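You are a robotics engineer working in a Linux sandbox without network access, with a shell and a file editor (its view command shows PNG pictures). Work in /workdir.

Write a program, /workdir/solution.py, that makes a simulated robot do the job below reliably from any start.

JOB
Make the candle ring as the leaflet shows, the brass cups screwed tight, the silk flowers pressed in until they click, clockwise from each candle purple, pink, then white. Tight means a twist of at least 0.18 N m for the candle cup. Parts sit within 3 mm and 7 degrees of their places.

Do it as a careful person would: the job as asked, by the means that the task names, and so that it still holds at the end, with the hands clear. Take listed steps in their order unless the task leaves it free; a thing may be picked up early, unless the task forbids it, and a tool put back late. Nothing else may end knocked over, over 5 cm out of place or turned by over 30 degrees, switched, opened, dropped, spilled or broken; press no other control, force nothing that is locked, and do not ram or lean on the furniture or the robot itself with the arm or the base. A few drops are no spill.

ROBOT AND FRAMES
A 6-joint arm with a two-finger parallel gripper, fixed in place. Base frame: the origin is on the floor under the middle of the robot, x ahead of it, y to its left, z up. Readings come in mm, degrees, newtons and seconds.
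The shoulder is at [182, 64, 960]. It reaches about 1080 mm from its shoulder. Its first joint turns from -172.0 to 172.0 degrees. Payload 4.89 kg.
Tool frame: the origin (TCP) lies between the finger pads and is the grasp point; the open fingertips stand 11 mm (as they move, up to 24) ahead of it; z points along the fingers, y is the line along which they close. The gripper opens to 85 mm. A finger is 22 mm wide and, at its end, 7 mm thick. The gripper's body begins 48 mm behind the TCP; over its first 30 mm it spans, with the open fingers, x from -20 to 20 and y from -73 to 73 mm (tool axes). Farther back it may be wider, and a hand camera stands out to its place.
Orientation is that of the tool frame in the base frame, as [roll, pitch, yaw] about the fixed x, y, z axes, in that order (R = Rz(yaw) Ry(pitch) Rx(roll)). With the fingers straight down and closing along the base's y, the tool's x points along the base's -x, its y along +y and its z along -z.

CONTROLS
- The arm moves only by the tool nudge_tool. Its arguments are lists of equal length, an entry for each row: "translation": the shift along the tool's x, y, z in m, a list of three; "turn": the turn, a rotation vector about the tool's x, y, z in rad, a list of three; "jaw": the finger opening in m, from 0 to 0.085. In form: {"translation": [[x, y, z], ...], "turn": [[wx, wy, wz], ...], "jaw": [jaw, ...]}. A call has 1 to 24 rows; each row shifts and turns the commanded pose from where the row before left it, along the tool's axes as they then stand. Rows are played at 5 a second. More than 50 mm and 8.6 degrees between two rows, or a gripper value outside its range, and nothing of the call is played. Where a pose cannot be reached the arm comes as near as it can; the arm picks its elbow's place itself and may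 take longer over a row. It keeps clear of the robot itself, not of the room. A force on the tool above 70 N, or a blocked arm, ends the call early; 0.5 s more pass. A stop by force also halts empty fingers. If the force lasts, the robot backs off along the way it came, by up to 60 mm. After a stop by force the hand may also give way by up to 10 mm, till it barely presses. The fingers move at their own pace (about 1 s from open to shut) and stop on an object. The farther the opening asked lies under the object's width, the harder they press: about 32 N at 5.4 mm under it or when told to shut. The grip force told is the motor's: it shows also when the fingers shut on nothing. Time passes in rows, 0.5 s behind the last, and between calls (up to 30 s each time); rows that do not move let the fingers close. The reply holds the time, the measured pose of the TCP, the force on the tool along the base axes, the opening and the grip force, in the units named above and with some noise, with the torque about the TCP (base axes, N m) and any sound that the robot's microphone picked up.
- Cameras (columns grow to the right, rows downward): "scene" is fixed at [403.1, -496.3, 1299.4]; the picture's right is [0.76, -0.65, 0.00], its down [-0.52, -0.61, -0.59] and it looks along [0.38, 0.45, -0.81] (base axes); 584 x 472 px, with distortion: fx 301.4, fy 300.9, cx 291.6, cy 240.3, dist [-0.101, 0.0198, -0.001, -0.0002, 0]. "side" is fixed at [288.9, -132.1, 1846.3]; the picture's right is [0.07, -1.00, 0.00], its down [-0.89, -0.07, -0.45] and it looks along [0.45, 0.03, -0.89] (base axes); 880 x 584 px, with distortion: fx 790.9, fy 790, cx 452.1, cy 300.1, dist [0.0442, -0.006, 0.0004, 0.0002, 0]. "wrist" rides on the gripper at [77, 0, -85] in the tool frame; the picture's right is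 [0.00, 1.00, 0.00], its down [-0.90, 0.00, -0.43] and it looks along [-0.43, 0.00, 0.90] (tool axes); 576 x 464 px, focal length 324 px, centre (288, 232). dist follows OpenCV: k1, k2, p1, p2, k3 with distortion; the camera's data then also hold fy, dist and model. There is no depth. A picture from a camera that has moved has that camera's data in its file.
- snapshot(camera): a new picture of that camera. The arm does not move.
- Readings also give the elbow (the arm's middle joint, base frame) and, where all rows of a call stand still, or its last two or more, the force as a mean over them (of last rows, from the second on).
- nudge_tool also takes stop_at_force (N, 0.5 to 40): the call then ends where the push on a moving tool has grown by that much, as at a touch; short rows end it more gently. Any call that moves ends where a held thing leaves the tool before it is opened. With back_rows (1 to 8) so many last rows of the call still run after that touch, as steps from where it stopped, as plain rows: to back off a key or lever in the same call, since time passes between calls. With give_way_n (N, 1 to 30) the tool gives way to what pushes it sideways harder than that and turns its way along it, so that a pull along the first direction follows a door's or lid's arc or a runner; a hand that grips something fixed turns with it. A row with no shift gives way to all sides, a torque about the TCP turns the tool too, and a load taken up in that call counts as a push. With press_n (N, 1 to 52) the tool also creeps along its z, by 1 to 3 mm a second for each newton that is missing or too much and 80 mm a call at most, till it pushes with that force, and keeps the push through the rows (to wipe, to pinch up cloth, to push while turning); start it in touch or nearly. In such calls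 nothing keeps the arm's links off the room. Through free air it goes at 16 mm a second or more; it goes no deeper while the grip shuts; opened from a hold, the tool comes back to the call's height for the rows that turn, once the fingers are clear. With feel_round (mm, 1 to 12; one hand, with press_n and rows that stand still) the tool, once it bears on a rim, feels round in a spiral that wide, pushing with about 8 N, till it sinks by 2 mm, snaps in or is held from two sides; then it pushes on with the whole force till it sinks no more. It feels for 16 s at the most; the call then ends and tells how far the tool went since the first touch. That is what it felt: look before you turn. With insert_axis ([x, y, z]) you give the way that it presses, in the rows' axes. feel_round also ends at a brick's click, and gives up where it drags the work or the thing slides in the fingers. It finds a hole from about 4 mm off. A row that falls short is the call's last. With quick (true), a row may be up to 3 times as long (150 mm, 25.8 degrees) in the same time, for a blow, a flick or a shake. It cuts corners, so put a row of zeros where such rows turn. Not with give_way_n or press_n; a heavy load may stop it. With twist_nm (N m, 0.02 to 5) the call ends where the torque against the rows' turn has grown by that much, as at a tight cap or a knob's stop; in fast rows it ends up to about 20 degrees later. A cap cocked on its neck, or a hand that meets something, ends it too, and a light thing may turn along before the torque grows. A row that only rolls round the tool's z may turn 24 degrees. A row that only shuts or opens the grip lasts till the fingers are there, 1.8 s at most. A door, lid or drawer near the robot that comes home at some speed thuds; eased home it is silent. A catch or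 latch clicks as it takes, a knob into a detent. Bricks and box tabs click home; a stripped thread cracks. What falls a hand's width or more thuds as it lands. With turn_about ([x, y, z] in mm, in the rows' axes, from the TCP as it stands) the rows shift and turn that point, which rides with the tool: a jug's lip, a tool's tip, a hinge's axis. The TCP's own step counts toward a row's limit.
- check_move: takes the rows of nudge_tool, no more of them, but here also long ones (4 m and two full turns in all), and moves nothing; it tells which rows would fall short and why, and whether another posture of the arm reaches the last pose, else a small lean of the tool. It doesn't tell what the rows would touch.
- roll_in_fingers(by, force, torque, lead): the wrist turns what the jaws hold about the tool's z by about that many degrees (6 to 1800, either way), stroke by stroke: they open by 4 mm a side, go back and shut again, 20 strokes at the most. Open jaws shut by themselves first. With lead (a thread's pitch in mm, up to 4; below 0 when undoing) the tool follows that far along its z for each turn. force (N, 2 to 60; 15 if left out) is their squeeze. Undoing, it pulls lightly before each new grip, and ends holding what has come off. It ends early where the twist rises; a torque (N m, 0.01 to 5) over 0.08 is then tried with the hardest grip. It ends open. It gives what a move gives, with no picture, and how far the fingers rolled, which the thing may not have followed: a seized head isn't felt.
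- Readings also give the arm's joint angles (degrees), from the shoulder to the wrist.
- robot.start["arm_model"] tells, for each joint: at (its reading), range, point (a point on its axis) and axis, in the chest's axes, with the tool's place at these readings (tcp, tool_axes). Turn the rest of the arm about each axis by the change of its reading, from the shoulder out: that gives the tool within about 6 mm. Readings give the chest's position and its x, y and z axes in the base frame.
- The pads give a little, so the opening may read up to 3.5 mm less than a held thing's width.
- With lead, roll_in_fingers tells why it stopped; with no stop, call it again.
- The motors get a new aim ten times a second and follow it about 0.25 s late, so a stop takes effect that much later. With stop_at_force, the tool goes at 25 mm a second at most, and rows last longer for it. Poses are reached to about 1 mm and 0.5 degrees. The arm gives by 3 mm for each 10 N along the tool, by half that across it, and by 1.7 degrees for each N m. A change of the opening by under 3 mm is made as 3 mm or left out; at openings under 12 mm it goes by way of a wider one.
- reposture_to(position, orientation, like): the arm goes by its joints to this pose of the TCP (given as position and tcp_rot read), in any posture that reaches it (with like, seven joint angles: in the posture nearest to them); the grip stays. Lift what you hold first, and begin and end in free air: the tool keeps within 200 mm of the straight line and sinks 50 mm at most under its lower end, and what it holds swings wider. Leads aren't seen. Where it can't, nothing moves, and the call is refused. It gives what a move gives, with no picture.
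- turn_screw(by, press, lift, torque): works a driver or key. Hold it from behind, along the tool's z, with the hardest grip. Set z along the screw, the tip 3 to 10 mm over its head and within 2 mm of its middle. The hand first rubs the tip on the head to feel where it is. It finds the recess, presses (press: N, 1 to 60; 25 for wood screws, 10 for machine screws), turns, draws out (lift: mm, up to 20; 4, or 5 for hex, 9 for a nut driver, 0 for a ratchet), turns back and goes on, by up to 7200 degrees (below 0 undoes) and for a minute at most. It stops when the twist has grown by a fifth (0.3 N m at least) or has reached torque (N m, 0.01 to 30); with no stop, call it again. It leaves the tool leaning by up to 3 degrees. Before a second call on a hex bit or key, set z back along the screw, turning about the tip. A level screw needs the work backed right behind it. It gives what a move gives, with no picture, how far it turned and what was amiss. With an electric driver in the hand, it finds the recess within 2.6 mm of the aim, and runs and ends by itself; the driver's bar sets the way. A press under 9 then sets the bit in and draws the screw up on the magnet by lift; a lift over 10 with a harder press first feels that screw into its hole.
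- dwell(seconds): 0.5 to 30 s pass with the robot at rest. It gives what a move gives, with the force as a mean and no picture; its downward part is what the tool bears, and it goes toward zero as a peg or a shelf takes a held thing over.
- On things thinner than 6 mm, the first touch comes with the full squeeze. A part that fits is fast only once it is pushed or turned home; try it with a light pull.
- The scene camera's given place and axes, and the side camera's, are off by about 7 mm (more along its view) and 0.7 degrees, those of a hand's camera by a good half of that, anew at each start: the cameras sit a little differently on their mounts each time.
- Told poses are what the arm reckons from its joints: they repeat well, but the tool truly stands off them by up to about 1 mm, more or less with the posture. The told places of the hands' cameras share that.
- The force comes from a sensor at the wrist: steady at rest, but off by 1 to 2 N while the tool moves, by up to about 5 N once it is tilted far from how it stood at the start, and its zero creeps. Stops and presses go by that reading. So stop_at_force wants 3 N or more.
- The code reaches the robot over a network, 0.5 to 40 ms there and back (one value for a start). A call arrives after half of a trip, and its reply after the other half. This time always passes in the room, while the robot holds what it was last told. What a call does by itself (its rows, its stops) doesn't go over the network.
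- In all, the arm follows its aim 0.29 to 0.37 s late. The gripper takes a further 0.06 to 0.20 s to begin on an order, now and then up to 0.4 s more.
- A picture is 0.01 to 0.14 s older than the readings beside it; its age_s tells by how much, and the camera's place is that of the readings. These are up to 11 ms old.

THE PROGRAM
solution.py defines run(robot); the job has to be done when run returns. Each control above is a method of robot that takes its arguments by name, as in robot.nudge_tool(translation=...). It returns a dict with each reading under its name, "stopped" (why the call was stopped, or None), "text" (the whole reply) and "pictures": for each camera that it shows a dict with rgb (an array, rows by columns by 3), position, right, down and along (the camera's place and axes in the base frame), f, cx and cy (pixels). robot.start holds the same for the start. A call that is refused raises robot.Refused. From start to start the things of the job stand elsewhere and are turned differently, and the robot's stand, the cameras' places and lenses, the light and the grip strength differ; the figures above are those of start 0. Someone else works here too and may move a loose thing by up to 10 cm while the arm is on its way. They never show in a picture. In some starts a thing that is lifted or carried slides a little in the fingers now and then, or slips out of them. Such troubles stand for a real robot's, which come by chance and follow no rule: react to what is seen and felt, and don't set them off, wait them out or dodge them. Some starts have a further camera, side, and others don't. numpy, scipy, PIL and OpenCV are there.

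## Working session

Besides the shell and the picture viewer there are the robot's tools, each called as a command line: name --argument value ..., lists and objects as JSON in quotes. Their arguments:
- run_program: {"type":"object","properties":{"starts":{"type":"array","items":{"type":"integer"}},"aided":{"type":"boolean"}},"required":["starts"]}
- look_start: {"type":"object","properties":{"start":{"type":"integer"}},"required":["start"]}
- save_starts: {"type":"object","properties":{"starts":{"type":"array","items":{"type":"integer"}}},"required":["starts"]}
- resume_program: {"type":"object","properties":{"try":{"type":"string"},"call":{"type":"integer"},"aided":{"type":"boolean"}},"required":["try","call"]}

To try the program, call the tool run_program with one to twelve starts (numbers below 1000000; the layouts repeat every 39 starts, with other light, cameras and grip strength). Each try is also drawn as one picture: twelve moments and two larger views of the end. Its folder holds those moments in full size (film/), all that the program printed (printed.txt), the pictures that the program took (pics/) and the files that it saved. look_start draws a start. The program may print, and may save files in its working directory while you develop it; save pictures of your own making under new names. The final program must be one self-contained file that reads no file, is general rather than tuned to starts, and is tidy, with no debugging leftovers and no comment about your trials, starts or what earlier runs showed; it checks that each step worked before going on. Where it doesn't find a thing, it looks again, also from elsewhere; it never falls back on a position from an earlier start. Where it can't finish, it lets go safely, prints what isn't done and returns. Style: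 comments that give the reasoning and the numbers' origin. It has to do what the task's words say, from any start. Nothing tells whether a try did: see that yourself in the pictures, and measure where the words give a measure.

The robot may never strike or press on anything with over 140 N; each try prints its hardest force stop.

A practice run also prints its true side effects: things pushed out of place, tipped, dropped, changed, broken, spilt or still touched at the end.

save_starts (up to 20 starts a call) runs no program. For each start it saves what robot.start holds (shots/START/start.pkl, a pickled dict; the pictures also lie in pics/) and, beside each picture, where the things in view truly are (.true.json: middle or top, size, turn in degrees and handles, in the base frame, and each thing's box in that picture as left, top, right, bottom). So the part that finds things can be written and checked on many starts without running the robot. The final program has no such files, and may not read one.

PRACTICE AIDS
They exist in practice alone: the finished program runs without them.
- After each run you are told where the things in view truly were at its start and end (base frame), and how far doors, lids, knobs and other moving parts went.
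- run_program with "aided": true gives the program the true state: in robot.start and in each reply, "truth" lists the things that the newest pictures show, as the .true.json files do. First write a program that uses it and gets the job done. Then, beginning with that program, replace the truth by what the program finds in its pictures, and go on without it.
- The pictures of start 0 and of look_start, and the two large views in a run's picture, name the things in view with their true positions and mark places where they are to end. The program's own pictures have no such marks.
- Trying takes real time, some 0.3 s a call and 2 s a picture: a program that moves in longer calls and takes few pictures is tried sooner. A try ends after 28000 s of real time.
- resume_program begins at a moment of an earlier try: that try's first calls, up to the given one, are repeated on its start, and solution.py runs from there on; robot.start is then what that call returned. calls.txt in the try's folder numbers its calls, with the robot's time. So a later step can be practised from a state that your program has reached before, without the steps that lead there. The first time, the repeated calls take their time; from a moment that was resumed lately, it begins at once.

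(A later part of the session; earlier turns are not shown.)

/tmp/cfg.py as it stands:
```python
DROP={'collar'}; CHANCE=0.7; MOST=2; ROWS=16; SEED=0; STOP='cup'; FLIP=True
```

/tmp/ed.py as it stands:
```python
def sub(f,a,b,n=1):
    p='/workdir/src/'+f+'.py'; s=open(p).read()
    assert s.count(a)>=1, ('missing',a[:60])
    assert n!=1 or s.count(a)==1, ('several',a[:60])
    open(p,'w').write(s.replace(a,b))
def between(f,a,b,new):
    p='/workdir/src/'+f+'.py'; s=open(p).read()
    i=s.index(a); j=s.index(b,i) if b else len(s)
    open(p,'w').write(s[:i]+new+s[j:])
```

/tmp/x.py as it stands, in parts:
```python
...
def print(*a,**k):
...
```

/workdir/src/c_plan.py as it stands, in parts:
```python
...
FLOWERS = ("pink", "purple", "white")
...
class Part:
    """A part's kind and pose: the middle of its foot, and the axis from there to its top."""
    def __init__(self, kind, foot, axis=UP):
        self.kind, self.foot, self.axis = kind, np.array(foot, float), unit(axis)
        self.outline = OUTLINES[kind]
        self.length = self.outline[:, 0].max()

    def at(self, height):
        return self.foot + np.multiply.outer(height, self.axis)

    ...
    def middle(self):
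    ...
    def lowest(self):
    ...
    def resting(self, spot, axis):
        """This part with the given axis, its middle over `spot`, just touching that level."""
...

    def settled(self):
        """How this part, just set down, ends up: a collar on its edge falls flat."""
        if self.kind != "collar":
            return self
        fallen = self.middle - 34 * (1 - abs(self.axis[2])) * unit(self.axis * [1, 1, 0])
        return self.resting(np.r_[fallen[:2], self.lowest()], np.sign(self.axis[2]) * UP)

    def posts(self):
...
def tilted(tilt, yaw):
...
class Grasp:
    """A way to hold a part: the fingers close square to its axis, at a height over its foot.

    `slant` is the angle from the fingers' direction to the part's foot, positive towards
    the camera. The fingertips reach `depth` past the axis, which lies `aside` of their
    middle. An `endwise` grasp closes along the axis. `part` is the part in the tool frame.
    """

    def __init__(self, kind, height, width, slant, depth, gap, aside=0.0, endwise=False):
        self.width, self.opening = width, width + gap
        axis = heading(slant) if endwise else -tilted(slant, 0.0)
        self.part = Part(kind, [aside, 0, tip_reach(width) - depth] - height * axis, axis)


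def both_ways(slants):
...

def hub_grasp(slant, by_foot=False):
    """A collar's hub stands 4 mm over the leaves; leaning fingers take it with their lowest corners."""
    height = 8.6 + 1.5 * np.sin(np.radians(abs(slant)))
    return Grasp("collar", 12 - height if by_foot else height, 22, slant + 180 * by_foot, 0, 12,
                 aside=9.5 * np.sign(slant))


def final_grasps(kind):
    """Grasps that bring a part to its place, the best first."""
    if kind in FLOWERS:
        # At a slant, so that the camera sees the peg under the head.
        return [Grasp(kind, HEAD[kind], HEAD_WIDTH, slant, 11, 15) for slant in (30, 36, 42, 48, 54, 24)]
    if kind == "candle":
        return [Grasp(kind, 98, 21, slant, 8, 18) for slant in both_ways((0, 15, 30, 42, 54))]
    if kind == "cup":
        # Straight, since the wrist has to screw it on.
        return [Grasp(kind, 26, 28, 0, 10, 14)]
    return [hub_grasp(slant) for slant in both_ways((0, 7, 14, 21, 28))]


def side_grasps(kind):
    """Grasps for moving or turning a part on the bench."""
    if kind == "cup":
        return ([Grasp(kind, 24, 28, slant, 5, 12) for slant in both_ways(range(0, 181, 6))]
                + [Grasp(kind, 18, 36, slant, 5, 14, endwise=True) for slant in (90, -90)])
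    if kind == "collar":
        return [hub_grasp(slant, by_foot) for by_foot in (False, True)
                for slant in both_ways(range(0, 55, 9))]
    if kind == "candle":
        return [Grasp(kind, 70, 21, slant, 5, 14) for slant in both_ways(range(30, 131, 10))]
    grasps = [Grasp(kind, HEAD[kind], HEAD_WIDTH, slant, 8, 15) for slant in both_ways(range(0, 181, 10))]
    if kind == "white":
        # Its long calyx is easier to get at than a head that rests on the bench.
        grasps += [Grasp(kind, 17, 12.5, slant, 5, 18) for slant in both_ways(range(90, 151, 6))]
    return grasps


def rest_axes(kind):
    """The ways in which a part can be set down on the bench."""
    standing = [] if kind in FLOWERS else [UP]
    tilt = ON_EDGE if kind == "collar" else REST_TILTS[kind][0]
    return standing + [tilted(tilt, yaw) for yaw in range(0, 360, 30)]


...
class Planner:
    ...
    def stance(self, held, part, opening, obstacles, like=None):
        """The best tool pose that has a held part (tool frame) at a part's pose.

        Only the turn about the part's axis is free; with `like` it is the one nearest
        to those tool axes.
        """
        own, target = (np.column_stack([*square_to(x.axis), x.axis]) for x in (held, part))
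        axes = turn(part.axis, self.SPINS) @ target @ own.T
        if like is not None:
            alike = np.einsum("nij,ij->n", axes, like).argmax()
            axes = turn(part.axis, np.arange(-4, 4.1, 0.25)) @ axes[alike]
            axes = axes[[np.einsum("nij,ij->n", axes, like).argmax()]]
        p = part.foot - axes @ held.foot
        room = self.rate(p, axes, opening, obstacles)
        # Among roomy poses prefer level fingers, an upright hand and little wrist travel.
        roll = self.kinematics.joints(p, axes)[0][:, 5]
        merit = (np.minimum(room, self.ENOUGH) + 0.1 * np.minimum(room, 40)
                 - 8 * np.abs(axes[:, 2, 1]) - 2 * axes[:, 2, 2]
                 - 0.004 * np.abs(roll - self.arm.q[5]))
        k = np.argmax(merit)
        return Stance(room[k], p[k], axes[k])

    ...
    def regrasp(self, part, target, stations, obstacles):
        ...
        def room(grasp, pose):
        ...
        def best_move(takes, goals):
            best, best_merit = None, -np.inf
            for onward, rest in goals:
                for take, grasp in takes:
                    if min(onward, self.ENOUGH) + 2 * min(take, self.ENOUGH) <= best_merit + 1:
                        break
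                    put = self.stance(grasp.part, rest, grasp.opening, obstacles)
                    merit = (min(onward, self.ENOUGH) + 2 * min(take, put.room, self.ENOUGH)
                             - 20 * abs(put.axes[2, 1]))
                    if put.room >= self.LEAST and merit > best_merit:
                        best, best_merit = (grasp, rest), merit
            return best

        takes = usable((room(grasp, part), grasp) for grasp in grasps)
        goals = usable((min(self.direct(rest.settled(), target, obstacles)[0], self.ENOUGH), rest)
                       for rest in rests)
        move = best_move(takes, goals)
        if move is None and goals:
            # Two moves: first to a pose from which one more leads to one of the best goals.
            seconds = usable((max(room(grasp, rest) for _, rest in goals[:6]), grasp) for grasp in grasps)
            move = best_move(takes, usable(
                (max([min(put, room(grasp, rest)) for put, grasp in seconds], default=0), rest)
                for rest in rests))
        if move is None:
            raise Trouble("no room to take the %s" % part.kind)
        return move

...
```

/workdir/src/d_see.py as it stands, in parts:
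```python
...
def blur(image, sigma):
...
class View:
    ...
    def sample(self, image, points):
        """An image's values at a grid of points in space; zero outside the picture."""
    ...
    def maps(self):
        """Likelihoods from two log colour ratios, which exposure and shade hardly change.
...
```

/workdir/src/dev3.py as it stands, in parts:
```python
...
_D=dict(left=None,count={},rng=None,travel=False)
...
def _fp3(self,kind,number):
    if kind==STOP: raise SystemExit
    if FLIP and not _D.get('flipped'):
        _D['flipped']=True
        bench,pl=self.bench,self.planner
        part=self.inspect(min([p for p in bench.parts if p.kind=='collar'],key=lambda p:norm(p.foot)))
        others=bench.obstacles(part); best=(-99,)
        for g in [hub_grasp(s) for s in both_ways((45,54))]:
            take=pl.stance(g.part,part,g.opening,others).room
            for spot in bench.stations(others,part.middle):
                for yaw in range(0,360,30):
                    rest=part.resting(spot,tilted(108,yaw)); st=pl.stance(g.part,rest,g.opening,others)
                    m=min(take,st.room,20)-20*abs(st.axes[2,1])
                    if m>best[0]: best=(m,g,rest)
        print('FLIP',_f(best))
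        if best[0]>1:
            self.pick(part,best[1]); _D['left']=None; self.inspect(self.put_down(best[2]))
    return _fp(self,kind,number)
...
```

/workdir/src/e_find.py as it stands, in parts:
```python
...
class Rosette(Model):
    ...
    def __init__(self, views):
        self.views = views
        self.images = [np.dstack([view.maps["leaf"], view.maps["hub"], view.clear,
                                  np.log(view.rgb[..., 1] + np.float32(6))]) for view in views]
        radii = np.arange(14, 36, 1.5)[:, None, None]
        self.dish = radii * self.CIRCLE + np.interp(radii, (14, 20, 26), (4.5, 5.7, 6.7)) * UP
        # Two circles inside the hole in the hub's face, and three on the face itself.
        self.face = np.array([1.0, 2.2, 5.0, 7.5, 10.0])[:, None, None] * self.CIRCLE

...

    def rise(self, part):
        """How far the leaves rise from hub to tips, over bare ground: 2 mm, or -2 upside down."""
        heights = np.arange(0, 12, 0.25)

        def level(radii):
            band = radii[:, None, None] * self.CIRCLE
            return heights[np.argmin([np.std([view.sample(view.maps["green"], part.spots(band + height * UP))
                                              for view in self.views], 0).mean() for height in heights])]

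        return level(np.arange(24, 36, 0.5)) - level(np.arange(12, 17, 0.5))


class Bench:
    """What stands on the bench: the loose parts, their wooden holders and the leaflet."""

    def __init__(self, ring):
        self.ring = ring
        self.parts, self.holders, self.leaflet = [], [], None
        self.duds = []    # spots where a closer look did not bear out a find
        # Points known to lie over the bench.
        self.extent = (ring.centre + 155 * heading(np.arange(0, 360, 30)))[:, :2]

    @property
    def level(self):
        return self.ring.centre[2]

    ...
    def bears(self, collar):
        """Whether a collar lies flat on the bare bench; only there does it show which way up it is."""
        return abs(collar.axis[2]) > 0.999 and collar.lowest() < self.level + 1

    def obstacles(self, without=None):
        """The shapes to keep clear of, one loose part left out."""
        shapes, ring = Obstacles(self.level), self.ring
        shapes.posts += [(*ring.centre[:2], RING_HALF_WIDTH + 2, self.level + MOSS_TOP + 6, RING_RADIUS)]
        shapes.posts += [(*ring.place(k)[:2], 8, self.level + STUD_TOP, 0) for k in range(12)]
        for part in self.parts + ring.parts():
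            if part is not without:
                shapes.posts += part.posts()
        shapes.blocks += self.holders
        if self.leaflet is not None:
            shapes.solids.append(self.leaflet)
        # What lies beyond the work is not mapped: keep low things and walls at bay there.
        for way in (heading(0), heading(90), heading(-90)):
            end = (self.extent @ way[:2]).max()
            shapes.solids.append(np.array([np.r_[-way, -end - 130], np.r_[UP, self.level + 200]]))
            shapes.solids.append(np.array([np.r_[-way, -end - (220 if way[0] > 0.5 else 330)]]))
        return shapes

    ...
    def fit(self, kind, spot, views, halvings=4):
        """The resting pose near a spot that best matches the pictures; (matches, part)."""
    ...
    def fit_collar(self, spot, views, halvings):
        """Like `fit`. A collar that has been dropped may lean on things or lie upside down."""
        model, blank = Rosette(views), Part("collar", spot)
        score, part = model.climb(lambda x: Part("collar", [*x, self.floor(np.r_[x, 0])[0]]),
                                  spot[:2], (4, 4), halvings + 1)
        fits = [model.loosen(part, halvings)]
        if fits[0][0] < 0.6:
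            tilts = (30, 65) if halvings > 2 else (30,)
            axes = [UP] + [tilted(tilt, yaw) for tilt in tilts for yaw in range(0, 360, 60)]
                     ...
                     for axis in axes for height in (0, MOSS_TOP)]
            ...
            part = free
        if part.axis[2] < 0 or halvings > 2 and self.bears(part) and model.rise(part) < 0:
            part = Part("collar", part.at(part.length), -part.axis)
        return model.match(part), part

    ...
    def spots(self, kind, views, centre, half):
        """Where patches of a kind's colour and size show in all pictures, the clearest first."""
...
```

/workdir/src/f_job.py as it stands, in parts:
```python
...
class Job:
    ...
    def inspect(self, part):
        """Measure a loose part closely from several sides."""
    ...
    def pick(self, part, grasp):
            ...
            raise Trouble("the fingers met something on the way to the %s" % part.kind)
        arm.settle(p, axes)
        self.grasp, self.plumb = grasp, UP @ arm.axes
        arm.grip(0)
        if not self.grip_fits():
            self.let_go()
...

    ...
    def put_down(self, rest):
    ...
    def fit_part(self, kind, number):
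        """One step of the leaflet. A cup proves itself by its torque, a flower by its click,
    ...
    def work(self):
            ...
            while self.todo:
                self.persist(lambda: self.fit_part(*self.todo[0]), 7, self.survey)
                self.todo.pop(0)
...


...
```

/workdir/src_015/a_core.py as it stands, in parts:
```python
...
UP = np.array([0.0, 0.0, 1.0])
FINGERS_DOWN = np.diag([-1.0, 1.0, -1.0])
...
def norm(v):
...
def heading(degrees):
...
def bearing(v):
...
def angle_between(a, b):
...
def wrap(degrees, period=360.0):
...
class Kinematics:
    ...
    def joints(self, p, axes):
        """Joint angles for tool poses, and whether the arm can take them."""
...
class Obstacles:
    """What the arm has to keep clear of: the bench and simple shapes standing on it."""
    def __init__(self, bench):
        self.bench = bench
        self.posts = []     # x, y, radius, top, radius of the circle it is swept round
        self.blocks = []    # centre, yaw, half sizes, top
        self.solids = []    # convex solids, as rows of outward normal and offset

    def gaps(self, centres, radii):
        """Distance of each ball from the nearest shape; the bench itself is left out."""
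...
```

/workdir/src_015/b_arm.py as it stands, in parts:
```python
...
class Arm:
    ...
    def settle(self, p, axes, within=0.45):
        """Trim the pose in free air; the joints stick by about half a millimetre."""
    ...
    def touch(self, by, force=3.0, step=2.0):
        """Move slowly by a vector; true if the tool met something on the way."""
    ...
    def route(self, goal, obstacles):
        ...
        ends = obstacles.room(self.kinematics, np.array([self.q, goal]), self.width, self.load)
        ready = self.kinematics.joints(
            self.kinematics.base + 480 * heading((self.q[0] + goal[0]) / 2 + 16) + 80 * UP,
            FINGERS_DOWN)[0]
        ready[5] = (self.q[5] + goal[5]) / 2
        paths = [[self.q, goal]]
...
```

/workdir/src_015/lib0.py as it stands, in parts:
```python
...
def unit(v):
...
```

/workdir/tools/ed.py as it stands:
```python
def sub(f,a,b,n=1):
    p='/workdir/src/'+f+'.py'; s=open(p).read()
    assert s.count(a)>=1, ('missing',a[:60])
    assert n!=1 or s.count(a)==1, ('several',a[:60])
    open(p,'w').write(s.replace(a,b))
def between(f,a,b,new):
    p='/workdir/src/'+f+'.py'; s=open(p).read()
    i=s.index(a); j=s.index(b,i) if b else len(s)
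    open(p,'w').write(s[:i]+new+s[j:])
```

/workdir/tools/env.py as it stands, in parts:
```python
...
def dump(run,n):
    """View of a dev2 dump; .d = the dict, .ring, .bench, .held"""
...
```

```bash
cd /workdir; cat > /tmp/e.py <<'EOF'
exec(open('/workdir/tools/ed.py').read())
# --- Rosette: rise on any ground, gaps
sub('e_find','''                                  np.log(view.rgb[..., 1] + np.float32(6))]) for view in views]
''','''                                  np.log(view.rgb[..., 1] + np.float32(6))]) for view in views]
''')
between('e_find','    def rise(self, part):','class Bench:','''    def rise(self, part):
        """How far the leaves rise from hub to tips: 2 mm, or -2 upside down.

        Each band of the dish lies at the height where its edges agree best in all pictures.
        """
        reds = [blur(np.log(view.rgb[..., 0] + np.float32(6)), 0.6) for view in self.views]
        edges = [red - blur(red, 2.5) for red in reds]
        heights = np.arange(0, 12, 0.25)

        def level(radii):
            band = radii[:, None, None] * self.CIRCLE
            return heights[np.argmin([
                np.std([view.sample(image, part.spots(band + height * UP))
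                        for view, image in zip(self.views, edges)], 0).mean() for height in heights])]

        return level(np.arange(24, 36, 0.5)) - level(np.arange(13, 18, 0.5))

    def gap(self, part):
        """The direction from the hub to a gap between the six leaves."""
        leaf = sum(view.sample(view.maps["leaf"], part.spots(self.dish[4:13])).sum(0) for view in self.views)
        wave = leaf @ np.exp(6j * np.radians(bearing(self.CIRCLE)))
        return part.spots(heading(np.angle(wave, deg=True) / 6 + 30)) - part.foot


''')
sub('e_find','''        if part.axis[2] < 0 or halvings > 2 and self.bears(part) and model.rise(part) < 0:
            part = Part("collar", part.at(part.length), -part.axis)
''','''        if part.axis[2] < 0:
            part = part.flipped()
        if halvings > 2 and model.rise(part) < 0:
            part = part.flipped()
            part.gap = model.gap(part)
''')
sub('e_find','''        """Whether a collar lies flat on the bare bench; only there does it show which way up it is."""
        return abs(collar.axis[2]) > 0.999 and collar.lowest() < self.level + 1
''','''        """Whether a collar lies flat on the bare bench; only there is its tilt known exactly."""
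        return collar.axis[2] > 0.999 and collar.lowest() < self.level + 1
''')
# --- parts
sub('c_plan','''        self.length = self.outline[:, 0].max()

''','''        self.length = self.outline[:, 0].max()
        self.gap = None    # between two leaves of a collar that lies upside down

''')
sub('c_plan','''    def settled(self):''','''    def flipped(self):
        return Part(self.kind, self.at(self.length), -self.axis)

    def settled(self):''')
sub('c_plan','''        fallen = self.middle - 34 * (1 - abs(self.axis[2])) * unit(self.axis * [1, 1, 0])
        return self.resting(np.r_[fallen[:2], self.lowest()], np.sign(self.axis[2]) * UP)
''','''        way = np.copysign(1, self.axis[2])
        fallen = self.middle - 34 * (way - self.axis[2]) * unit(self.axis * [1, 1, 0])
        return self.resting(np.r_[fallen[:2], self.lowest()], way * UP)
''')
between('c_plan','def hub_grasp(','def final_grasps','''def hub_grasp(slant):
    """A collar's hub stands 4 mm over the leaves; leaning fingers take it with their lowest corners."""
    aside = np.interp(abs(slant), (0, 14, 45), (0, 7, 10))
    height = 8.6 + (11 - aside) * np.sin(np.radians(abs(slant)))
    return Grasp("collar", height, 22, slant, 0, 12, aside=aside * np.sign(slant))


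''')
sub('c_plan','''        return [hub_grasp(slant, by_foot) for by_foot in (False, True)
                for slant in both_ways(range(0, 55, 9))]
''','''        # Upside down, its hub is flush with the leaves: only the fingers' corners reach it,
        # through two gaps. Else the fingers nest between the leaves' tips, 65 mm apart.
        return ([hub_grasp(slant) for slant in both_ways(range(0, 46, 9))]
                + [Grasp(kind, 2.4, 22, 180 + slant, 0, 12, aside=9.5 * np.sign(slant))
                   for slant in both_ways((45, 54, 38))]
                + [Grasp(kind, 8.4, 65, 180, 0, 14)])
''')
sub('c_plan','''    standing = [] if kind in FLOWERS else [UP]
''','''    standing = [] if kind in FLOWERS else [UP, -UP] if kind == "collar" else [UP]
''')
sub('c_plan','''        Only the turn about the part's axis is free; with `like` it is the one nearest
        to those tool axes.
''','''        Only the turn about the part's axis is free; with `like` it is the one nearest
        to those tool axes. Where a part has gaps, the fingers close along them.
''')
sub('c_plan','''            axes = axes[[np.einsum("nij,ij->n", axes, like).argmax()]]
''','''            axes = axes[[np.einsum("nij,ij->n", axes, like).argmax()]]
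        elif part.gap is not None:
            axes = axes[np.abs(wrap(angle_between(axes[..., 1], part.gap), 60)) < 4]
''')
sub('c_plan','''                (max([min(put, room(grasp, rest)) for put, grasp in seconds], default=0), rest)
''','''                (max([min(put, room(grasp, rest.settled())) for put, grasp in seconds], default=0), rest)
''')
sub('c_plan','''                    merit = (min(onward, self.ENOUGH) + 2 * min(take, put.room, self.ENOUGH)
                             - 20 * abs(put.axes[2, 1]))
''','''                    merit = (min(onward, self.ENOUGH) + 2 * min(take, put.room, self.ENOUGH)
                             - 20 * abs(put.axes[2, 1]) - grasp.risk)
''')
sub('c_plan','''    middle. An `endwise` grasp closes along the axis. `part` is the part in the tool frame.
    """

    def __init__(self, kind, height, width, slant, depth, gap, aside=0.0, endwise=False):
        self.width, self.opening = width, width + gap
''','''    middle. An `endwise` grasp closes along the axis. `part` is the part in the tool frame.
    A grasp with the fingers' corners alone is less sure; its `risk` counts against its room.
    """

    def __init__(self, kind, height, width, slant, depth, gap, aside=0.0, endwise=False):
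        self.width, self.opening, self.risk = width, width + gap, abs(aside) / 2
''')
sub('f_job','''        arm.settle(p, axes)
        self.grasp, self.plumb''','''        arm.settle(p, axes)
        if part.kind == "collar":    # there is little to hold, so go down till the fingers touch
            arm.touch(-np.copysign(1.6, part.axis[2]) * part.axis, 3, 0.8)
        self.grasp, self.plumb''')
sub('f_job','self.fit_part(*self.todo[0]), 7,','self.fit_part(*self.todo[0]), 10,')
# --- keep loads over the bench
sub('a_core','''        self.bench = bench
        self.posts = [] ''','''        self.bench = bench
        self.front = 0.0    # the least x known to lie over the bench
        self.posts = [] ''')
sub('b_arm','''        ready = self.kinematics.joints(
            self.kinematics.base + 480 * heading((self.q[0] + goal[0]) / 2 + 16) + 80 * UP,
            FINGERS_DOWN)[0]
''','''        midway = self.kinematics.base + 480 * heading((self.q[0] + goal[0]) / 2 + 16) + 80 * UP
        if self.load is not None:    # what slips out must not fall to the floor
            midway[0] = max(midway[0], obstacles.front + 70)
        ready = self.kinematics.joints(midway, FINGERS_DOWN)[0]
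''')
sub('e_find','''        shapes, ring = Obstacles(self.level), self.ring
''','''        shapes, ring = Obstacles(self.level), self.ring
        shapes.front = self.extent[:, 0].min()
''')
EOF
python /tmp/e.py && cat > /tmp/t.py <<'EOF'
exec(open('/workdir/tools/env.py').read())
import re
ims=[]
for s in (43,45,46,48,50,56):
    run='017_start%d'%s
    L=open('runs/%s/log.txt'%run).read().split('\n')
    for i,l in enumerate(L):
        m=re.search(r' inspect .*-> <collar \[([^\]]*)\] t([0-9.]+) y(-?\d+)> V(\d+)',l)
        if m:
            p=Part('collar',np.array(m.group(1).split(),float),tilted(float(m.group(2)),float(m.group(3)))); n=int(m.group(4))
            vs=[dump(run,k) for k in (n-2,n-1,n)]
            mm,q=vs[0].bench.fit('collar',p.middle,vs)
            nxt=[x for x in L[i:i+8] if ' pick ' in x][:1]
            off=''
            if q.gap is not None and nxt:
                w=dump(run,n+1); off='%.0f'%wrap(angle_between(w.axes[:,1],q.gap),60)
            if p.tilt>0 or q.tilt>0 or p.foot[2]>742: print(s,n,'old t%.0f z%.0f'%(p.tilt,p.middle[2]),'new t%.0f z%.0f'%(q.tilt,q.middle[2]),mm,off,nxt[0][-45:] if nxt else '')
EOF
python /tmp/t.py
```

```text
43 29 old t180 z746 new t180 z746 [0.77 0.62 0.76] 14 w22>) the fingers did not close on the collar
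43 40 old t180 z746 new t180 z746 [0.78 0.61 0.79] -29 w22>) the fingers did not close on the collar
43 51 old t180 z746 new t180 z746 [0.74 0.61 0.79] 29 w22>) the fingers did not close on the collar
43 62 old t180 z746 new t180 z746 [0.76 0.61 0.75] -2 20.3 held <collar [ 7.6 -0.  22.9] t44.9 y0> 
43 97 old t40 z770 new t180 z768 [0.34 0.37 0.38] 2 w22>) the fingers did not close on the collar
45 19 old t178 z746 new t180 z746 [0.76 0.78 0.77] -27 .6 held <collar [-0.4 -0.  32.7] t179.9 y90> 
45 33 old t180 z746 new t180 z746 [0.78 0.56 0.77] 5 20.8 held <collar [ 7.5 -0.  22.5] t45.0 y0> 
45 53 old t0 z768 new t0 z768 [0.74 0.66 0.64]  2>) the collar is not in the fingers as meant
45 64 old t5 z767 new t5 z767 [0.78 0.66 0.77]  8 held <collar [14.4 -0.  32.2] t144.4 y180> 
45 75 old t21 z767 new t21 z767 [0.8  0.8  0.74]   held <collar [-14.1  -0.   32.6] t152.8 y1> 
45 117 old t180 z746 new t180 z746 [0.75 0.77 0.75] -20 G sl-135 w22>) the collar is not where it was
45 128 old t180 z746 new t180 z746 [0.76 0.77 0.77] -20 w22>) the fingers did not close on the collar
45 139 old t180 z746 new t180 z746 [0.77 0.78 0.76] -4 0.8 held <collar [ 7.9  0.  22.4] t44.8 y-0> 
46 53 old t0 z768 new t0 z768 [0.5  0.53 0.33]   <G sl36 w22>) the collar is not where it was
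46 64 old t0 z768 new t0 z768 [0.49 0.54 0.32]  0.8 held <collar [-15.  -0.  32.] t144.0 y0> 
46 73 old t180 z746 new t180 z746 [0.75 0.78 0.78]  
46 83 old t180 z746 new t180 z746 [0.77 0.77 0.55]  
46 93 old t180 z746 new t180 z746 [0.75 0.75 0.48]  
46 103 old t180 z746 new t180 z746 [0.76 0.76 0.49]  
46 113 old t180 z746 new t180 z746 [0.75 0.75 0.48]  
46 123 old t180 z746 new t180 z746 [0.75 0.76 0.48]  
46 133 old t180 z746 new t180 z746 [0.76 0.76 0.48]  
48 43 old t180 z746 new t180 z745 [0.81 0.69 0.79] 17 w22>) the fingers did not close on the collar
48 61 old t180 z746 new t180 z745 [0.78 0.68 0.8 ] 16 20.4 held <collar [ 8.9 -0.  23.4] t45.3 y1> 
48 79 old t180 z746 new t180 z745 [0.77 0.69 0.79] 11 20.1 held <collar [ 8.2 -0.  22.3] t45.1 y1> 
50 29 old t180 z746 new t180 z746 [0.75 0.74 0.69] -5 20.3 held <collar [ 7.7 -0.  23. ] t44.6 y0> 
50 40 old t180 z746 new t180 z746 [0.8  0.68 0.79] -6 w22>) the fingers did not close on the collar
50 51 old t180 z746 new t180 z746 [0.74 0.64 0.76] 1 0.3 held <collar [ 8.5  0.  23.1] t44.9 y-0> 
50 71 old t20 z754 new t20 z754 [0.81 0.73 0.81]  7 held <collar [10.6 -0.  33. ] t171.4 y180> 
56 19 old t180 z746 new t180 z745 [0.75 0.63 0.76] 8 w22>) the fingers did not close on the collar
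56 33 old t180 z746 new t180 z745 [0.76 0.62 0.74] 8 w22>) the fingers did not close on the collar
56 44 old t180 z746 new t180 z745 [0.75 0.62 0.75] 5 w22>) the fingers did not close on the collar
56 55 old t180 z746 new t180 z745 [0.75 0.63 0.75] -4 20.4 held <collar [ 8.6 -0.  23.7] t44.8 y0> 
56 66 old t180 z746 new t180 z745 [0.77 0.67 0.77] -21 w22>) the fingers did not close on the collar
56 77 old t180 z746 new t180 z745 [0.77 0.62 0.76] 24 w22>) the fingers did not close on the collar
56 88 old t180 z746 new t180 z745 [0.77 0.66 0.77] 21 w22>) the fingers did not close on the collar
```

```bash
cd /workdir; cat > /tmp/e.py <<'EOF'
exec(open('/workdir/tools/ed.py').read())
between('e_find','    def gap(self, part):','class Bench:','''    def spoke(self, part):
        """The direction from the hub along one of the six leaves."""
        leaf = sum(view.sample(view.maps["leaf"], part.spots(self.dish[4:13])).sum(0) for view in self.views)
        wave = leaf @ np.exp(6j * np.radians(bearing(self.CIRCLE)))
        return part.spots(heading(np.angle(wave, deg=True) / 6)) - part.foot


''')
sub('e_find','part.gap = model.gap(part)','part.spoke = model.spoke(part)')
sub('c_plan','self.gap = None    # between two leaves of a collar that lies upside down','self.spoke = None    # along a leaf of a collar that lies upside down')
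between('c_plan','        # Upside down, its hub is flush','    if kind == "candle":\n        return [Grasp(kind, 70','''        # Upside down, its hub is flush with the leaves, so the fingers take two leaves' tips.
        return ([hub_grasp(slant) for slant in both_ways(range(0, 46, 9))]
                + [Grasp(kind, 8.4, 73, 180 + slant, 0, 12, aside=11 * np.sign(slant))
                   for slant in both_ways((0, 38, 45, 54))])
''')
sub('c_plan','Where a part has gaps, the fingers close along them.','Where a part has spokes, the fingers close along one.')
sub('c_plan','''        elif part.gap is not None:
            axes = axes[np.abs(wrap(angle_between(axes[..., 1], part.gap), 60)) < 4]''','''        elif part.spoke is not None:
            axes = axes[np.abs(wrap(angle_between(axes[..., 1], part.spoke), 60)) < 4]''')
sub('dev3','''    if FLIP and not _D.get('flipped'):
        _D['flipped']=True
        bench,pl=self.bench,self.planner
        part=self.inspect(min([p for p in bench.parts if p.kind=='collar'],key=lambda p:norm(p.foot)))''','''    if FLIP and kind=='collar' and not _D.get(('flipped',number)):
        _D['flipped',number]=True
        bench,pl=self.bench,self.planner
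        part=self.inspect(min([p for p in bench.parts if p.kind=='collar'],key=lambda p:norm(p.foot)))''')
sub('dev3','''self.pick(part,best[1]); _D['left']=None; self.inspect(self.put_down(best[2]))''','''self.pick(part,best[1]); _D['left']=None; new=self.inspect(self.put_down(best[2])); rest=[p for p in bench.parts if p.kind=='collar' and p is not new]
            _fetch=Job.fetch
            def only(self,kind,number):
                Job.fetch=_fetch; old=planner_direct=self.planner.direct
                def d(part,t,o):
                    if part in rest: return (-np.inf,None)
                    if part is new: return (20,None)
                    return old(part,t,o)
                self.planner.direct=d
                try: return _fetch(self,kind,number)
                finally: del self.planner.direct
            Job.fetch=only''')
EOF
python /tmp/e.py; echo "DROP=set(); CHANCE=0.7; MOST=2; ROWS=16; SEED=0; STOP='cup'; FLIP=True" > /tmp/cfg.py; ./build.sh src/dev2.py src/dev3.py /tmp/cfg.py
```

```text
(no output)
```

run_program --starts '[43,46,56,48]' --aided true

```text
start 43: the program ran to its end; ended at 972 s after 523 calls; force stops 0; side effects: none; picture: runs/019_start43/film.png
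truly, at the start (base frame, mm): moss ring middle [722.0, -57.0, 761.0], turned -90.0 degrees; leaf collar middle [573.0, 166.0, 746.0], turned -93.0 degrees; dinner candle middle [738.0, 331.0, 811.0], turned -92.0 degrees; leaf collar middle [610.0, 270.0, 746.0], turned -86.0 degrees; dinner candle middle [735.0, 251.0, 811.0], turned -92.0 degrees; leaf collar middle [613.0, 452.0, 746.0], turned 152.0 degrees; dinner candle middle [731.0, 171.0, 811.0], turned -92.0 degrees; candle cup middle [860.0, 143.0, 754.0], turned 79.0 degrees; candle cup middle [568.0, 354.0, 754.0], turned -177.0 degrees; candle cup middle [943.0, 186.0, 754.0], turned -60.0 degrees; silk chrysanthemum middle [550.0, -264.0, 767.0], turned -92.0 degrees; silk chrysanthemum middle [629.0, -349.0, 767.0], turned -92.0 degrees; silk chrysanthemum middle [640.0, -508.0, 761.0], turned -94.0 degrees; silk rose middle [548.0, -348.0, 777.0], turned -92.0 degrees; silk rose middle [551.0, -561.0, 771.0], turned -91.0 degrees; silk rose middle [715.0, -272.0, 777.0], turned -92.0 degrees
truly, at the end (base frame, mm): moss ring middle [721.0, -58.0, 761.0], turned -89.0 degrees; leaf collar middle [660.0, 41.0, 768.0], turned -39.0 degrees; dinner candle middle [738.0, 331.0, 811.0], turned -92.0 degrees; leaf collar middle [835.0, -57.0, 768.0], turned -113.0 degrees; dinner candle middle [735.0, 251.0, 811.0], turned -92.0 degrees; leaf collar middle [663.0, -158.0, 768.0], turned 104.0 degrees; dinner candle middle [731.0, 171.0, 811.0], turned -92.0 degrees; candle cup middle [860.0, 143.0, 754.0], turned 79.0 degrees; candle cup middle [568.0, 354.0, 754.0], turned -177.0 degrees; candle cup middle [943.0, 186.0, 754.0], turned -60.0 degrees; silk chrysanthemum middle [550.0, -264.0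, 767.0], turned -92.0 degrees; silk chrysanthemum middle [629.0, -349.0, 767.0], turned -92.0 degrees; silk chrysanthemum middle [640.0, -508.0, 761.0], turned -94.0 degrees; silk rose middle [548.0, -348.0, 777.0], turned -92.0 degrees; silk rose middle [551.0, -561.0, 771.0], turned -91.0 degrees; silk rose middle [715.0, -272.0, 777.0], turned -92.0 degrees
Looking again: the fingers did not close on the collar.
Looking again: the fingers did not close on the collar.
Looking again: the fingers did not close on the collar.
Looking again: a move was cut short: None.
Looking again: the fingers did not close on the collar.
Looking again: the fingers did not close on the collar.
Looking again: a move was cut short: None.
Looking again: the fingers did not close on the collar.
Looking again: the fingers did not close on the collar.
The candle test is over

start 46: the program ran to its end; ended at 733 s after 409 calls; force stops 0; side effects: none; picture: runs/019_start46/film.png
truly, at the start (base frame, mm): moss ring middle [798.0, 40.0, 761.0], turned -88.0 degrees; leaf collar middle [678.0, 250.0, 746.0], turned -90.0 degrees; dinner candle middle [843.0, 440.0, 811.0], turned -90.0 degrees; leaf collar middle [682.0, 355.0, 746.0], turned 64.0 degrees; dinner candle middle [843.0, 360.0, 811.0], turned -90.0 degrees; leaf collar middle [946.0, 412.0, 746.0], turned -177.0 degrees; dinner candle middle [843.0, 280.0, 811.0], turned -90.0 degrees; candle cup middle [653.0, 498.0, 754.0], turned -139.0 degrees; candle cup middle [777.0, 350.0, 754.0], turned 152.0 degrees; candle cup middle [1034.0, 274.0, 754.0], turned -65.0 degrees; silk chrysanthemum middle [653.0, -177.0, 767.0], turned -92.0 degrees; silk chrysanthemum middle [733.0, -261.0,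 767.0], turned -92.0 degrees; silk chrysanthemum middle [895.0, -343.0, 761.0], turned 120.0 degrees; silk rose middle [651.0, -260.0, 777.0], turned -92.0 degrees; silk rose middle [841.0, -458.0, 771.0], turned 39.0 degrees; silk rose middle [942.0, -255.0, 771.0], turned -71.0 degrees
truly, at the end (base frame, mm): moss ring middle [799.0, 41.0, 761.0], turned -88.0 degrees; leaf collar middle [736.0, 137.0, 768.0], turned -51.0 degrees; dinner candle middle [843.0, 440.0, 811.0], turned -90.0 degrees; leaf collar middle [743.0, -62.0, 768.0], turned 130.0 degrees; dinner candle middle [843.0, 360.0, 811.0], turned -90.0 degrees; leaf collar middle [912.0, 44.0, 768.0], turned 157.0 degrees; dinner candle middle [843.0, 280.0, 811.0], turned -90.0 degrees; candle cup middle [653.0, 498.0, 754.0], turned -139.0 degrees; candle cup middle [793.0, 379.0, 754.0], turned 61.0 degrees; candle cup middle [1034.0, 274.0, 754.0], turned -65.0 degrees; silk chrysanthemum middle [653.0, -177.0, 767.0], turned -92.0 degrees; silk chrysanthemum middle [733.0, -261.0, 767.0], turned -92.0 degrees; silk chrysanthemum middle [895.0, -343.0, 761.0], turned 120.0 degrees; silk rose middle [651.0, -260.0, 777.0], turned -92.0 degrees; silk rose middle [841.0, -458.0, 771.0], turned 39.0 degrees; silk rose middle [942.0, -255.0, 771.0], turned -71.0 degrees
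Looking again: the collar is not where it was.
Looking again: the fingers did not close on the collar.
Looking again: a move was cut short: None.
Looking again: the collar is not in the fingers as meant.
Looking again: the fingers did not close on the collar.
The candle test is over

start 56: the program ran to its end; ended at 877 s after 504 calls; force stops 0; side effects: none; picture: runs/019_start56/film.png
truly, at the start (base frame, mm): moss ring middle [704.0, 50.0, 761.0], turned -90.0 degrees; leaf collar middle [949.0, 352.0, 746.0], turned -148.0 degrees; dinner candle middle [718.0, 430.0, 811.0], turned -81.0 degrees; leaf collar middle [597.0, 332.0, 746.0], turned -110.0 degrees; dinner candle middle [731.0, 351.0, 811.0], turned -81.0 degrees; leaf collar middle [570.0, 582.0, 746.0], turned -171.0 degrees; dinner candle middle [744.0, 272.0, 811.0], turned -81.0 degrees; candle cup middle [538.0, 467.0, 754.0], turned 90.0 degrees; candle cup middle [640.0, 455.0, 754.0], turned -114.0 degrees; candle cup middle [648.0, 540.0, 754.0], turned -100.0 degrees; silk chrysanthemum middle [558.0, -160.0, 767.0], turned -96.0 degrees; silk chrysanthemum middle [612.0, -444.0, 761.0], turned 30.0 degrees; silk chrysanthemum middle [770.0, -464.0, 761.0], turned -140.0 degrees; silk rose middle [550.0, -243.0, 777.0], turned -96.0 degrees; silk rose middle [817.0, -249.0, 771.0], turned 89.0 degrees; silk rose middle [836.0, -169.0, 771.0], turned 152.0 degrees
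truly, at the end (base frame, mm): moss ring middle [703.0, 48.0, 761.0], turned -91.0 degrees; leaf collar middle [645.0, 148.0, 768.0], turned 16.0 degrees; dinner candle middle [718.0, 430.0, 811.0], turned -81.0 degrees; leaf collar middle [817.0, 47.0, 768.0], turned 57.0 degrees; dinner candle middle [731.0, 351.0, 811.0], turned -81.0 degrees; leaf collar middle [643.0, -51.0, 768.0], turned 104.0 degrees; dinner candle middle [744.0, 272.0, 811.0], turned -81.0 degrees; candle cup middle [538.0, 467.0, 754.0], turned 90.0 degrees; candle cup middle [640.0, 455.0, 754.0], turned -114.0 degrees; candle cup middle [648.0, 540.0, 754.0], turned -100.0 degrees; silk chrysanthemum middle [558.0, -160.0, 767.0], turned -96.0 degrees; silk chrysanthemum middle [612.0, -444.0, 761.0], turned 30.0 degrees; silk chrysanthemum middle [770.0, -464.0, 761.0], turned -140.0 degrees; silk rose middle [550.0, -243.0, 777.0], turned -96.0 degrees; silk rose middle [817.0, -249.0, 771.0], turned 89.0 degrees; silk rose middle [836.0, -169.0, 771.0], turned 152.0 degrees
Looking again: the fingers did not close on the collar.
Looking again: the fingers did not close on the collar.
Looking again: the fingers did not close on the collar.
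Looking again: a move was cut short: stopped in row 11: the held thing left the tool; the commanded pose is now the measured one.
Looking again: a move was cut short: stopped in row 10: the held thing left the tool; the commanded pose is now the measured one.
Looking again: the fingers did not close on the collar.
Looking again: the fingers did not close on the collar.
The candle test is over

start 48: the program ran to its end; ended at 1879 s after 936 calls; force stops 0; side effects: none; picture: runs/019_start48/film.png
truly, at the start (base frame, mm): moss ring middle [656.0, 63.0, 761.0], turned -89.0 degrees; leaf collar middle [881.0, 248.0, 746.0], turned 171.0 degrees; dinner candle middle [671.0, 459.0, 811.0], turned -90.0 degrees; leaf collar middle [553.0, 356.0, 746.0], turned -88.0 degrees; dinner candle middle [671.0, 379.0, 811.0], turned -90.0 degrees; leaf collar middle [519.0, 483.0, 746.0], turned -120.0 degrees; dinner candle middle [671.0, 299.0, 811.0], turned -90.0 degrees; candle cup middle [623.0, 580.0, 754.0], turned 179.0 degrees; candle cup middle [549.0, 263.0, 754.0], turned 166.0 degrees; candle cup middle [756.0, 403.0, 754.0], turned -87.0 degrees; silk chrysanthemum middle [522.0, -172.0, 767.0], turned -90.0 degrees; silk chrysanthemum middle [800.0, -425.0, 761.0], turned -128.0 degrees; silk chrysanthemum middle [726.0, -163.0, 761.0], turned -44.0 degrees; silk rose middle [522.0, -256.0, 777.0], turned -90.0 degrees; silk rose middle [583.0, -472.0, 771.0], turned 173.0 degrees; silk rose middle [803.0, -253.0, 771.0], turned -18.0 degrees
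truly, at the end (base frame, mm): moss ring middle [655.0, 62.0, 761.0], turned -89.0 degrees; leaf collar middle [618.0, 343.0, 746.0], turned 133.0 degrees; dinner candle middle [676.0, 460.0, 811.0], turned -85.0 degrees; leaf collar middle [598.0, -39.0, 768.0], turned -62.0 degrees; dinner candle middle [682.0, 380.0, 811.0], turned -86.0 degrees; leaf collar middle [768.0, 64.0, 768.0], turned -157.0 degrees; dinner candle middle [687.0, 300.0, 811.0], turned -86.0 degrees; candle cup middle [623.0, 580.0, 754.0], turned 179.0 degrees; candle cup middle [549.0, 263.0, 754.0], turned 166.0 degrees; candle cup middle [756.0, 403.0, 754.0], turned -87.0 degrees; silk chrysanthemum middle [522.0, -172.0, 767.0], turned -90.0 degrees; silk chrysanthemum middle [800.0, -425.0, 761.0], turned -128.0 degrees; silk chrysanthemum middle [726.0, -163.0, 761.0], turned -44.0 degrees; silk rose middle [522.0, -256.0, 777.0], turned -90.0 degrees; silk rose middle [583.0, -472.0, 771.0], turned 173.0 degrees; silk rose middle [803.0, -253.0, 771.0], turned -18.0 degrees
Looking again: the collar is not where it was.
Looking again: the fingers did not close on the collar.
Looking again: the fingers did not close on the collar.
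Looking again: the fingers did not close on the collar.
Looking again: the fingers did not close on the collar.
Looking again: the fingers did not close on the collar.
Looking again: a move was cut short: None.
Looking again: the fingers did not close on the collar.
Looking again: the fingers did not close on the collar.
Looking again: the fingers did not close on the collar.
Looking again: the fingers did not close on the collar.
Looking again: the fingers did not close on the collar.
Looking again: the collar is not where it was.
Looking again: the fingers did not close on the collar.
Looking again: no room to take the collar.
Looking again: no room to take the collar.
Looking again: the fingers did not close on the collar.
Stopped: a step failed 10 times.
Not fitted: collar at place 8, cup at place 0, cup at place 4, cup at place 8, pink at place 2, pink at place 6, pink at place 10, purple at place 1, purple at place 5, purple at place 9, white at place 3, white at place 7, white at place 11, candle at place 0, candle at place 4, candle at place 8
```

```bash
cd /workdir; for s in 43 46 56 48; do echo == $s; grep -E "FLIP| pick |put_down|rise|cut short|did not|recover" runs/019_start$s/log.txt | grep -v -E "fit_part|Looking|FLIP" | sed -E 's/ -> None//; s/held <collar//' | tr -s ' ' | cut -c1-150 | grep -E "t180|w73|cut" | head -22; done
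```

```text
== 43
 116.1 put_down (<collar [618. 158. 774.5] t108.0 y120>) -> <collar [603. 183. 754.4] t180.0 y-180> 
 166.7 ! pick (<collar [597.8 182. 752. ] t180.0 y-180> <G sl-135 w73>) the fingers did not close on the collar
 231.1 ! pick (<collar [595.6 170.1 752. ] t180.0 y-180> <G sl-135 w73>) the fingers did not close on the collar
 297.1 ! pick (<collar [608.9 174.6 752. ] t180.0 y-180> <G sl-135 w73>) the fingers did not close on the collar
 351.7 pick (<collar [606.5 162.6 752. ] t180.0 y-180> <G sl-135 w73>) w76.0 [4. 0. 8.1] t45.1 y-0> 
 358.1 ! hover (<collar [597.9 152.8 771.1] t72.0 y-60> 30 ) a move was cut short: None
 358.1 ! put_down (<collar [597.9 152.8 771.1] t72.0 y-60>) a move was cut short: None
 564.6 ! pick (<collar [645.2 358.9 752. ] t180.0 y-180> <G sl-135 w73>) the fingers did not close on the collar
 630.0 ! pick (<collar [645.5 372.4 752. ] t180.0 y-180> <G sl-135 w73>) the fingers did not close on the collar
 694.4 pick (<collar [657.4 367. 752. ] t180.0 y-180> <G sl-135 w73>) w76.0 [4. 0. 8.9] t45.0 y-0> 
 700.5 ! hover (<collar [612. 197.2 771.1] t72.0 y-60> 30 ) a move was cut short: None
 700.5 ! put_down (<collar [612. 197.2 771.1] t72.0 y-60>) a move was cut short: None
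 783.7 ! pick (<collar [605.1 279.8 752. ] t180.0 y-180> <G sl-135 w73>) the fingers did not close on the collar
 852.3 ! pick (<collar [601.6 265.6 752. ] t180.0 y-180> <G sl-135 w73>) the fingers did not close on the collar
 912.2 pick (<collar [610. 255.3 752. ] t180.0 y-180> <G sl-135 w73>) w76.0 [ 4. -0. 8.1] t44.7 y1> 
== 46
 223.4 put_down (<collar [695.7 333.3 774. ] t108.0 y150>) -> <collar [670.4 348.1 751.8] t180.0 y-180> 
 260.0 ! pick (<collar [665.1 342.6 751.5] t180.0 y-180> <G sl-135 w73>) the fingers did not close on the collar
 316.4 pick (<collar [655.2 348.7 751.5] t180.0 y-180> <G sl-135 w73>) w76.0 [ 4.2 -0. 8.1] t44.9 y0> 
 321.1 ! hover (<collar [673.8 235.1 770.6] t72.0 y-60> 30 ) a move was cut short: None
 321.1 ! put_down (<collar [673.8 235.1 770.6] t72.0 y-60>) a move was cut short: None
 391.4 pick (<collar [678.7 231.1 751.5] t180.0 y-180> <G sl-135 w73>) w76.0 [ 3.7 -0. 8.7] t45.0 y0> 
 491.1 put_down (<collar [710.4 280. 774. ] t108.0 y-120>) -> <collar [695.3 254.5 753.5] t180.0 y-180> 
 529.6 pick (<collar [687. 257.2 751.5] t180.0 y-180> <G sl-135 w73>) w76.0 [3.2 0. 8.3] t45.1 y-0> 
 613.5 ! pick (<collar [729.4 329. 751.5] t180.0 y-180> <G sl-135 w73>) the fingers did not close on the collar
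 671.9 pick (<collar [739.3 322.3 751.5] t180.0 y-180> <G sl-135 w73>) w76.0 [ 3.7 -0. 7.6] t45.0 y0> 
== 56
 122.2 put_down (<collar [597.8 324.4 774. ] t108.0 y90>) -> <collar [598.5 353.9 754.1] t180.0 y-180> 
 167.4 ! pick (<collar [606. 359.9 751.5] t180.0 y-180> <G sl-135 w73>) the fingers did not close on the collar
 227.4 ! pick (<collar [610.7 347.8 751.5] t180.0 y-180> <G sl-135 w73>) the fingers did not close on the collar
 288.1 ! pick (<collar [624.1 346.4 751.5] t180.0 y-180> <G sl-135 w73>) the fingers did not close on the collar
 343.4 pick (<collar [639.6 343.7 751.5] t180.0 y-180> <G sl-135 w73>) w75.9 [ 3.8 -0. 8.5] t44.8 y0> 
 346.2 ! hover (<collar [577.4 243.1 770.6] t72.0 y-30> 30 ) a move was cut short: stopped in row 11: the held thing left the tool; the commanded pose
 346.2 ! put_down (<collar [577.4 243.1 770.6] t72.0 y-30>) a move was cut short: stopped in row 11: the held thing left the tool; the commanded pose 
 469.1 put_down (<collar [600.5 265.8 774. ] t108.0 y120>) -> <collar [585.5 291. 753.9] t180.0 y-180> 
 589.3 put_down (<collar [598.2 338.9 774. ] t108.0 y90>) -> <collar [598.2 368.3 752.6] t180.0 y-180> 
 632.4 pick (<collar [589.7 409.8 751.5] t180.0 y-180> <G sl-135 w73>) w75.9 [ 3.9 -0. 8.6] t45.1 y0> 
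 635.1 ! hover (<collar [593.2 347.5 770.6] t72.0 y-30> 30 ) a move was cut short: stopped in row 10: the held thing left the tool; the commanded pose
 635.1 ! put_down (<collar [593.2 347.5 770.6] t72.0 y-30>) a move was cut short: stopped in row 10: the held thing left the tool; the commanded pose 
 699.1 ! pick (<collar [629.8 318.9 751.5] t180.0 y-180> <G sl-135 w73>) the fingers did not close on the collar
 759.1 ! pick (<collar [639.7 319.9 751.5] t180.0 y-180> <G sl-135 w73>) the fingers did not close on the collar
 820.8 pick (<collar [653.1 320.7 751.5] t180.0 y-180> <G sl-135 w73>) w75.9 [ 4. -0. 8.1] t44.9 y0> 
== 48
 231.4 pick (<collar [519.6 483. 739.6] t0.0 y0> <G sl0 w22>) w21.6 [ 0.1 -0. 31.7] t180.0 y90> 
 304.4 put_down (<collar [566.7 382.6 774.1] t108.0 y120>) -> <collar [551.8 407. 754.2] t180.0 y-180> 
 350.2 ! pick (<collar [550.3 426. 751.6] t180.0 y-180> <G sl-135 w73>) the fingers did not close on the collar
 449.4 ! pick (<collar [561.7 422.2 751.6] t180.0 y-180> <G sl-135 w73>) the fingers did not close on the collar
 555.5 ! pick (<collar [559.9 435.9 751.6] t180.0 y-180> <G sl-135 w73>) the fingers did not close on the collar
 650.2 ! pick (<collar [561.3 424.1 751.6] t180.0 y-180> <G sl-135 w73>) the fingers did not close on the collar
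 756.3 ! pick (<collar [560.6 437.6 751.6] t180.0 y-180> <G sl-135 w73>) the fingers did not close on the collar
 850.4 pick (<collar [562.1 425.6 751.6] t180.0 y-180> <G sl-135 w73>) w75.9 [ 3.7 -0. 7.9] t45.1 y0> 
 856.3 ! hover (<collar [558.4 435.5 770.7] t72.0 y-30> 30 ) a move was cut short: None
 856.3 ! put_down (<collar [558.4 435.5 770.7] t72.0 y-30>) a move was cut short: None
 859.7 ! hover (<collar [563.4 357.6 751.6] t180.0 y-180> 30 ) a move was cut short: None
1023.4 put_down (<collar [565. 352.9 774.1] t108.0 y120>) -> <collar [550.4 377.4 755.3] t180.0 y-180> 
1071.7 ! pick (<collar [555.2 388.1 751.6] t180.0 y-180> <G sl-135 w73>) the fingers did not close on the collar
1167.2 ! pick (<collar [566.2 383.2 751.6] t180.0 y-180> <G sl-135 w73>) the fingers did not close on the collar
1262.7 ! pick (<collar [578.1 380.5 751.6] t180.0 y-180> <G sl-135 w73>) the fingers did not close on the collar
1355.3 ! pick (<collar [588.5 374.3 751.6] t180.0 y-180> <G sl-135 w73>) the fingers did not close on the collar
1446.2 ! pick (<collar [596.8 363.9 751.6] t180.0 y-180> <G sl-135 w73>) the fingers did not close on the collar
1524.4 ! pick (<collar [603.8 355.8 751.6] t180.0 y-180> <G sl-135 w73>) the collar is not where it was
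1616.4 ! pick (<collar [603.9 355.5 751.6] t180.0 y-180> <G sl-135 w73>) the fingers did not close on the collar
1875.8 ! pick (<collar [611.2 349.6 751.6] t180.0 y-180> <G sl-135 w73>) the fingers did not close on the collar
```

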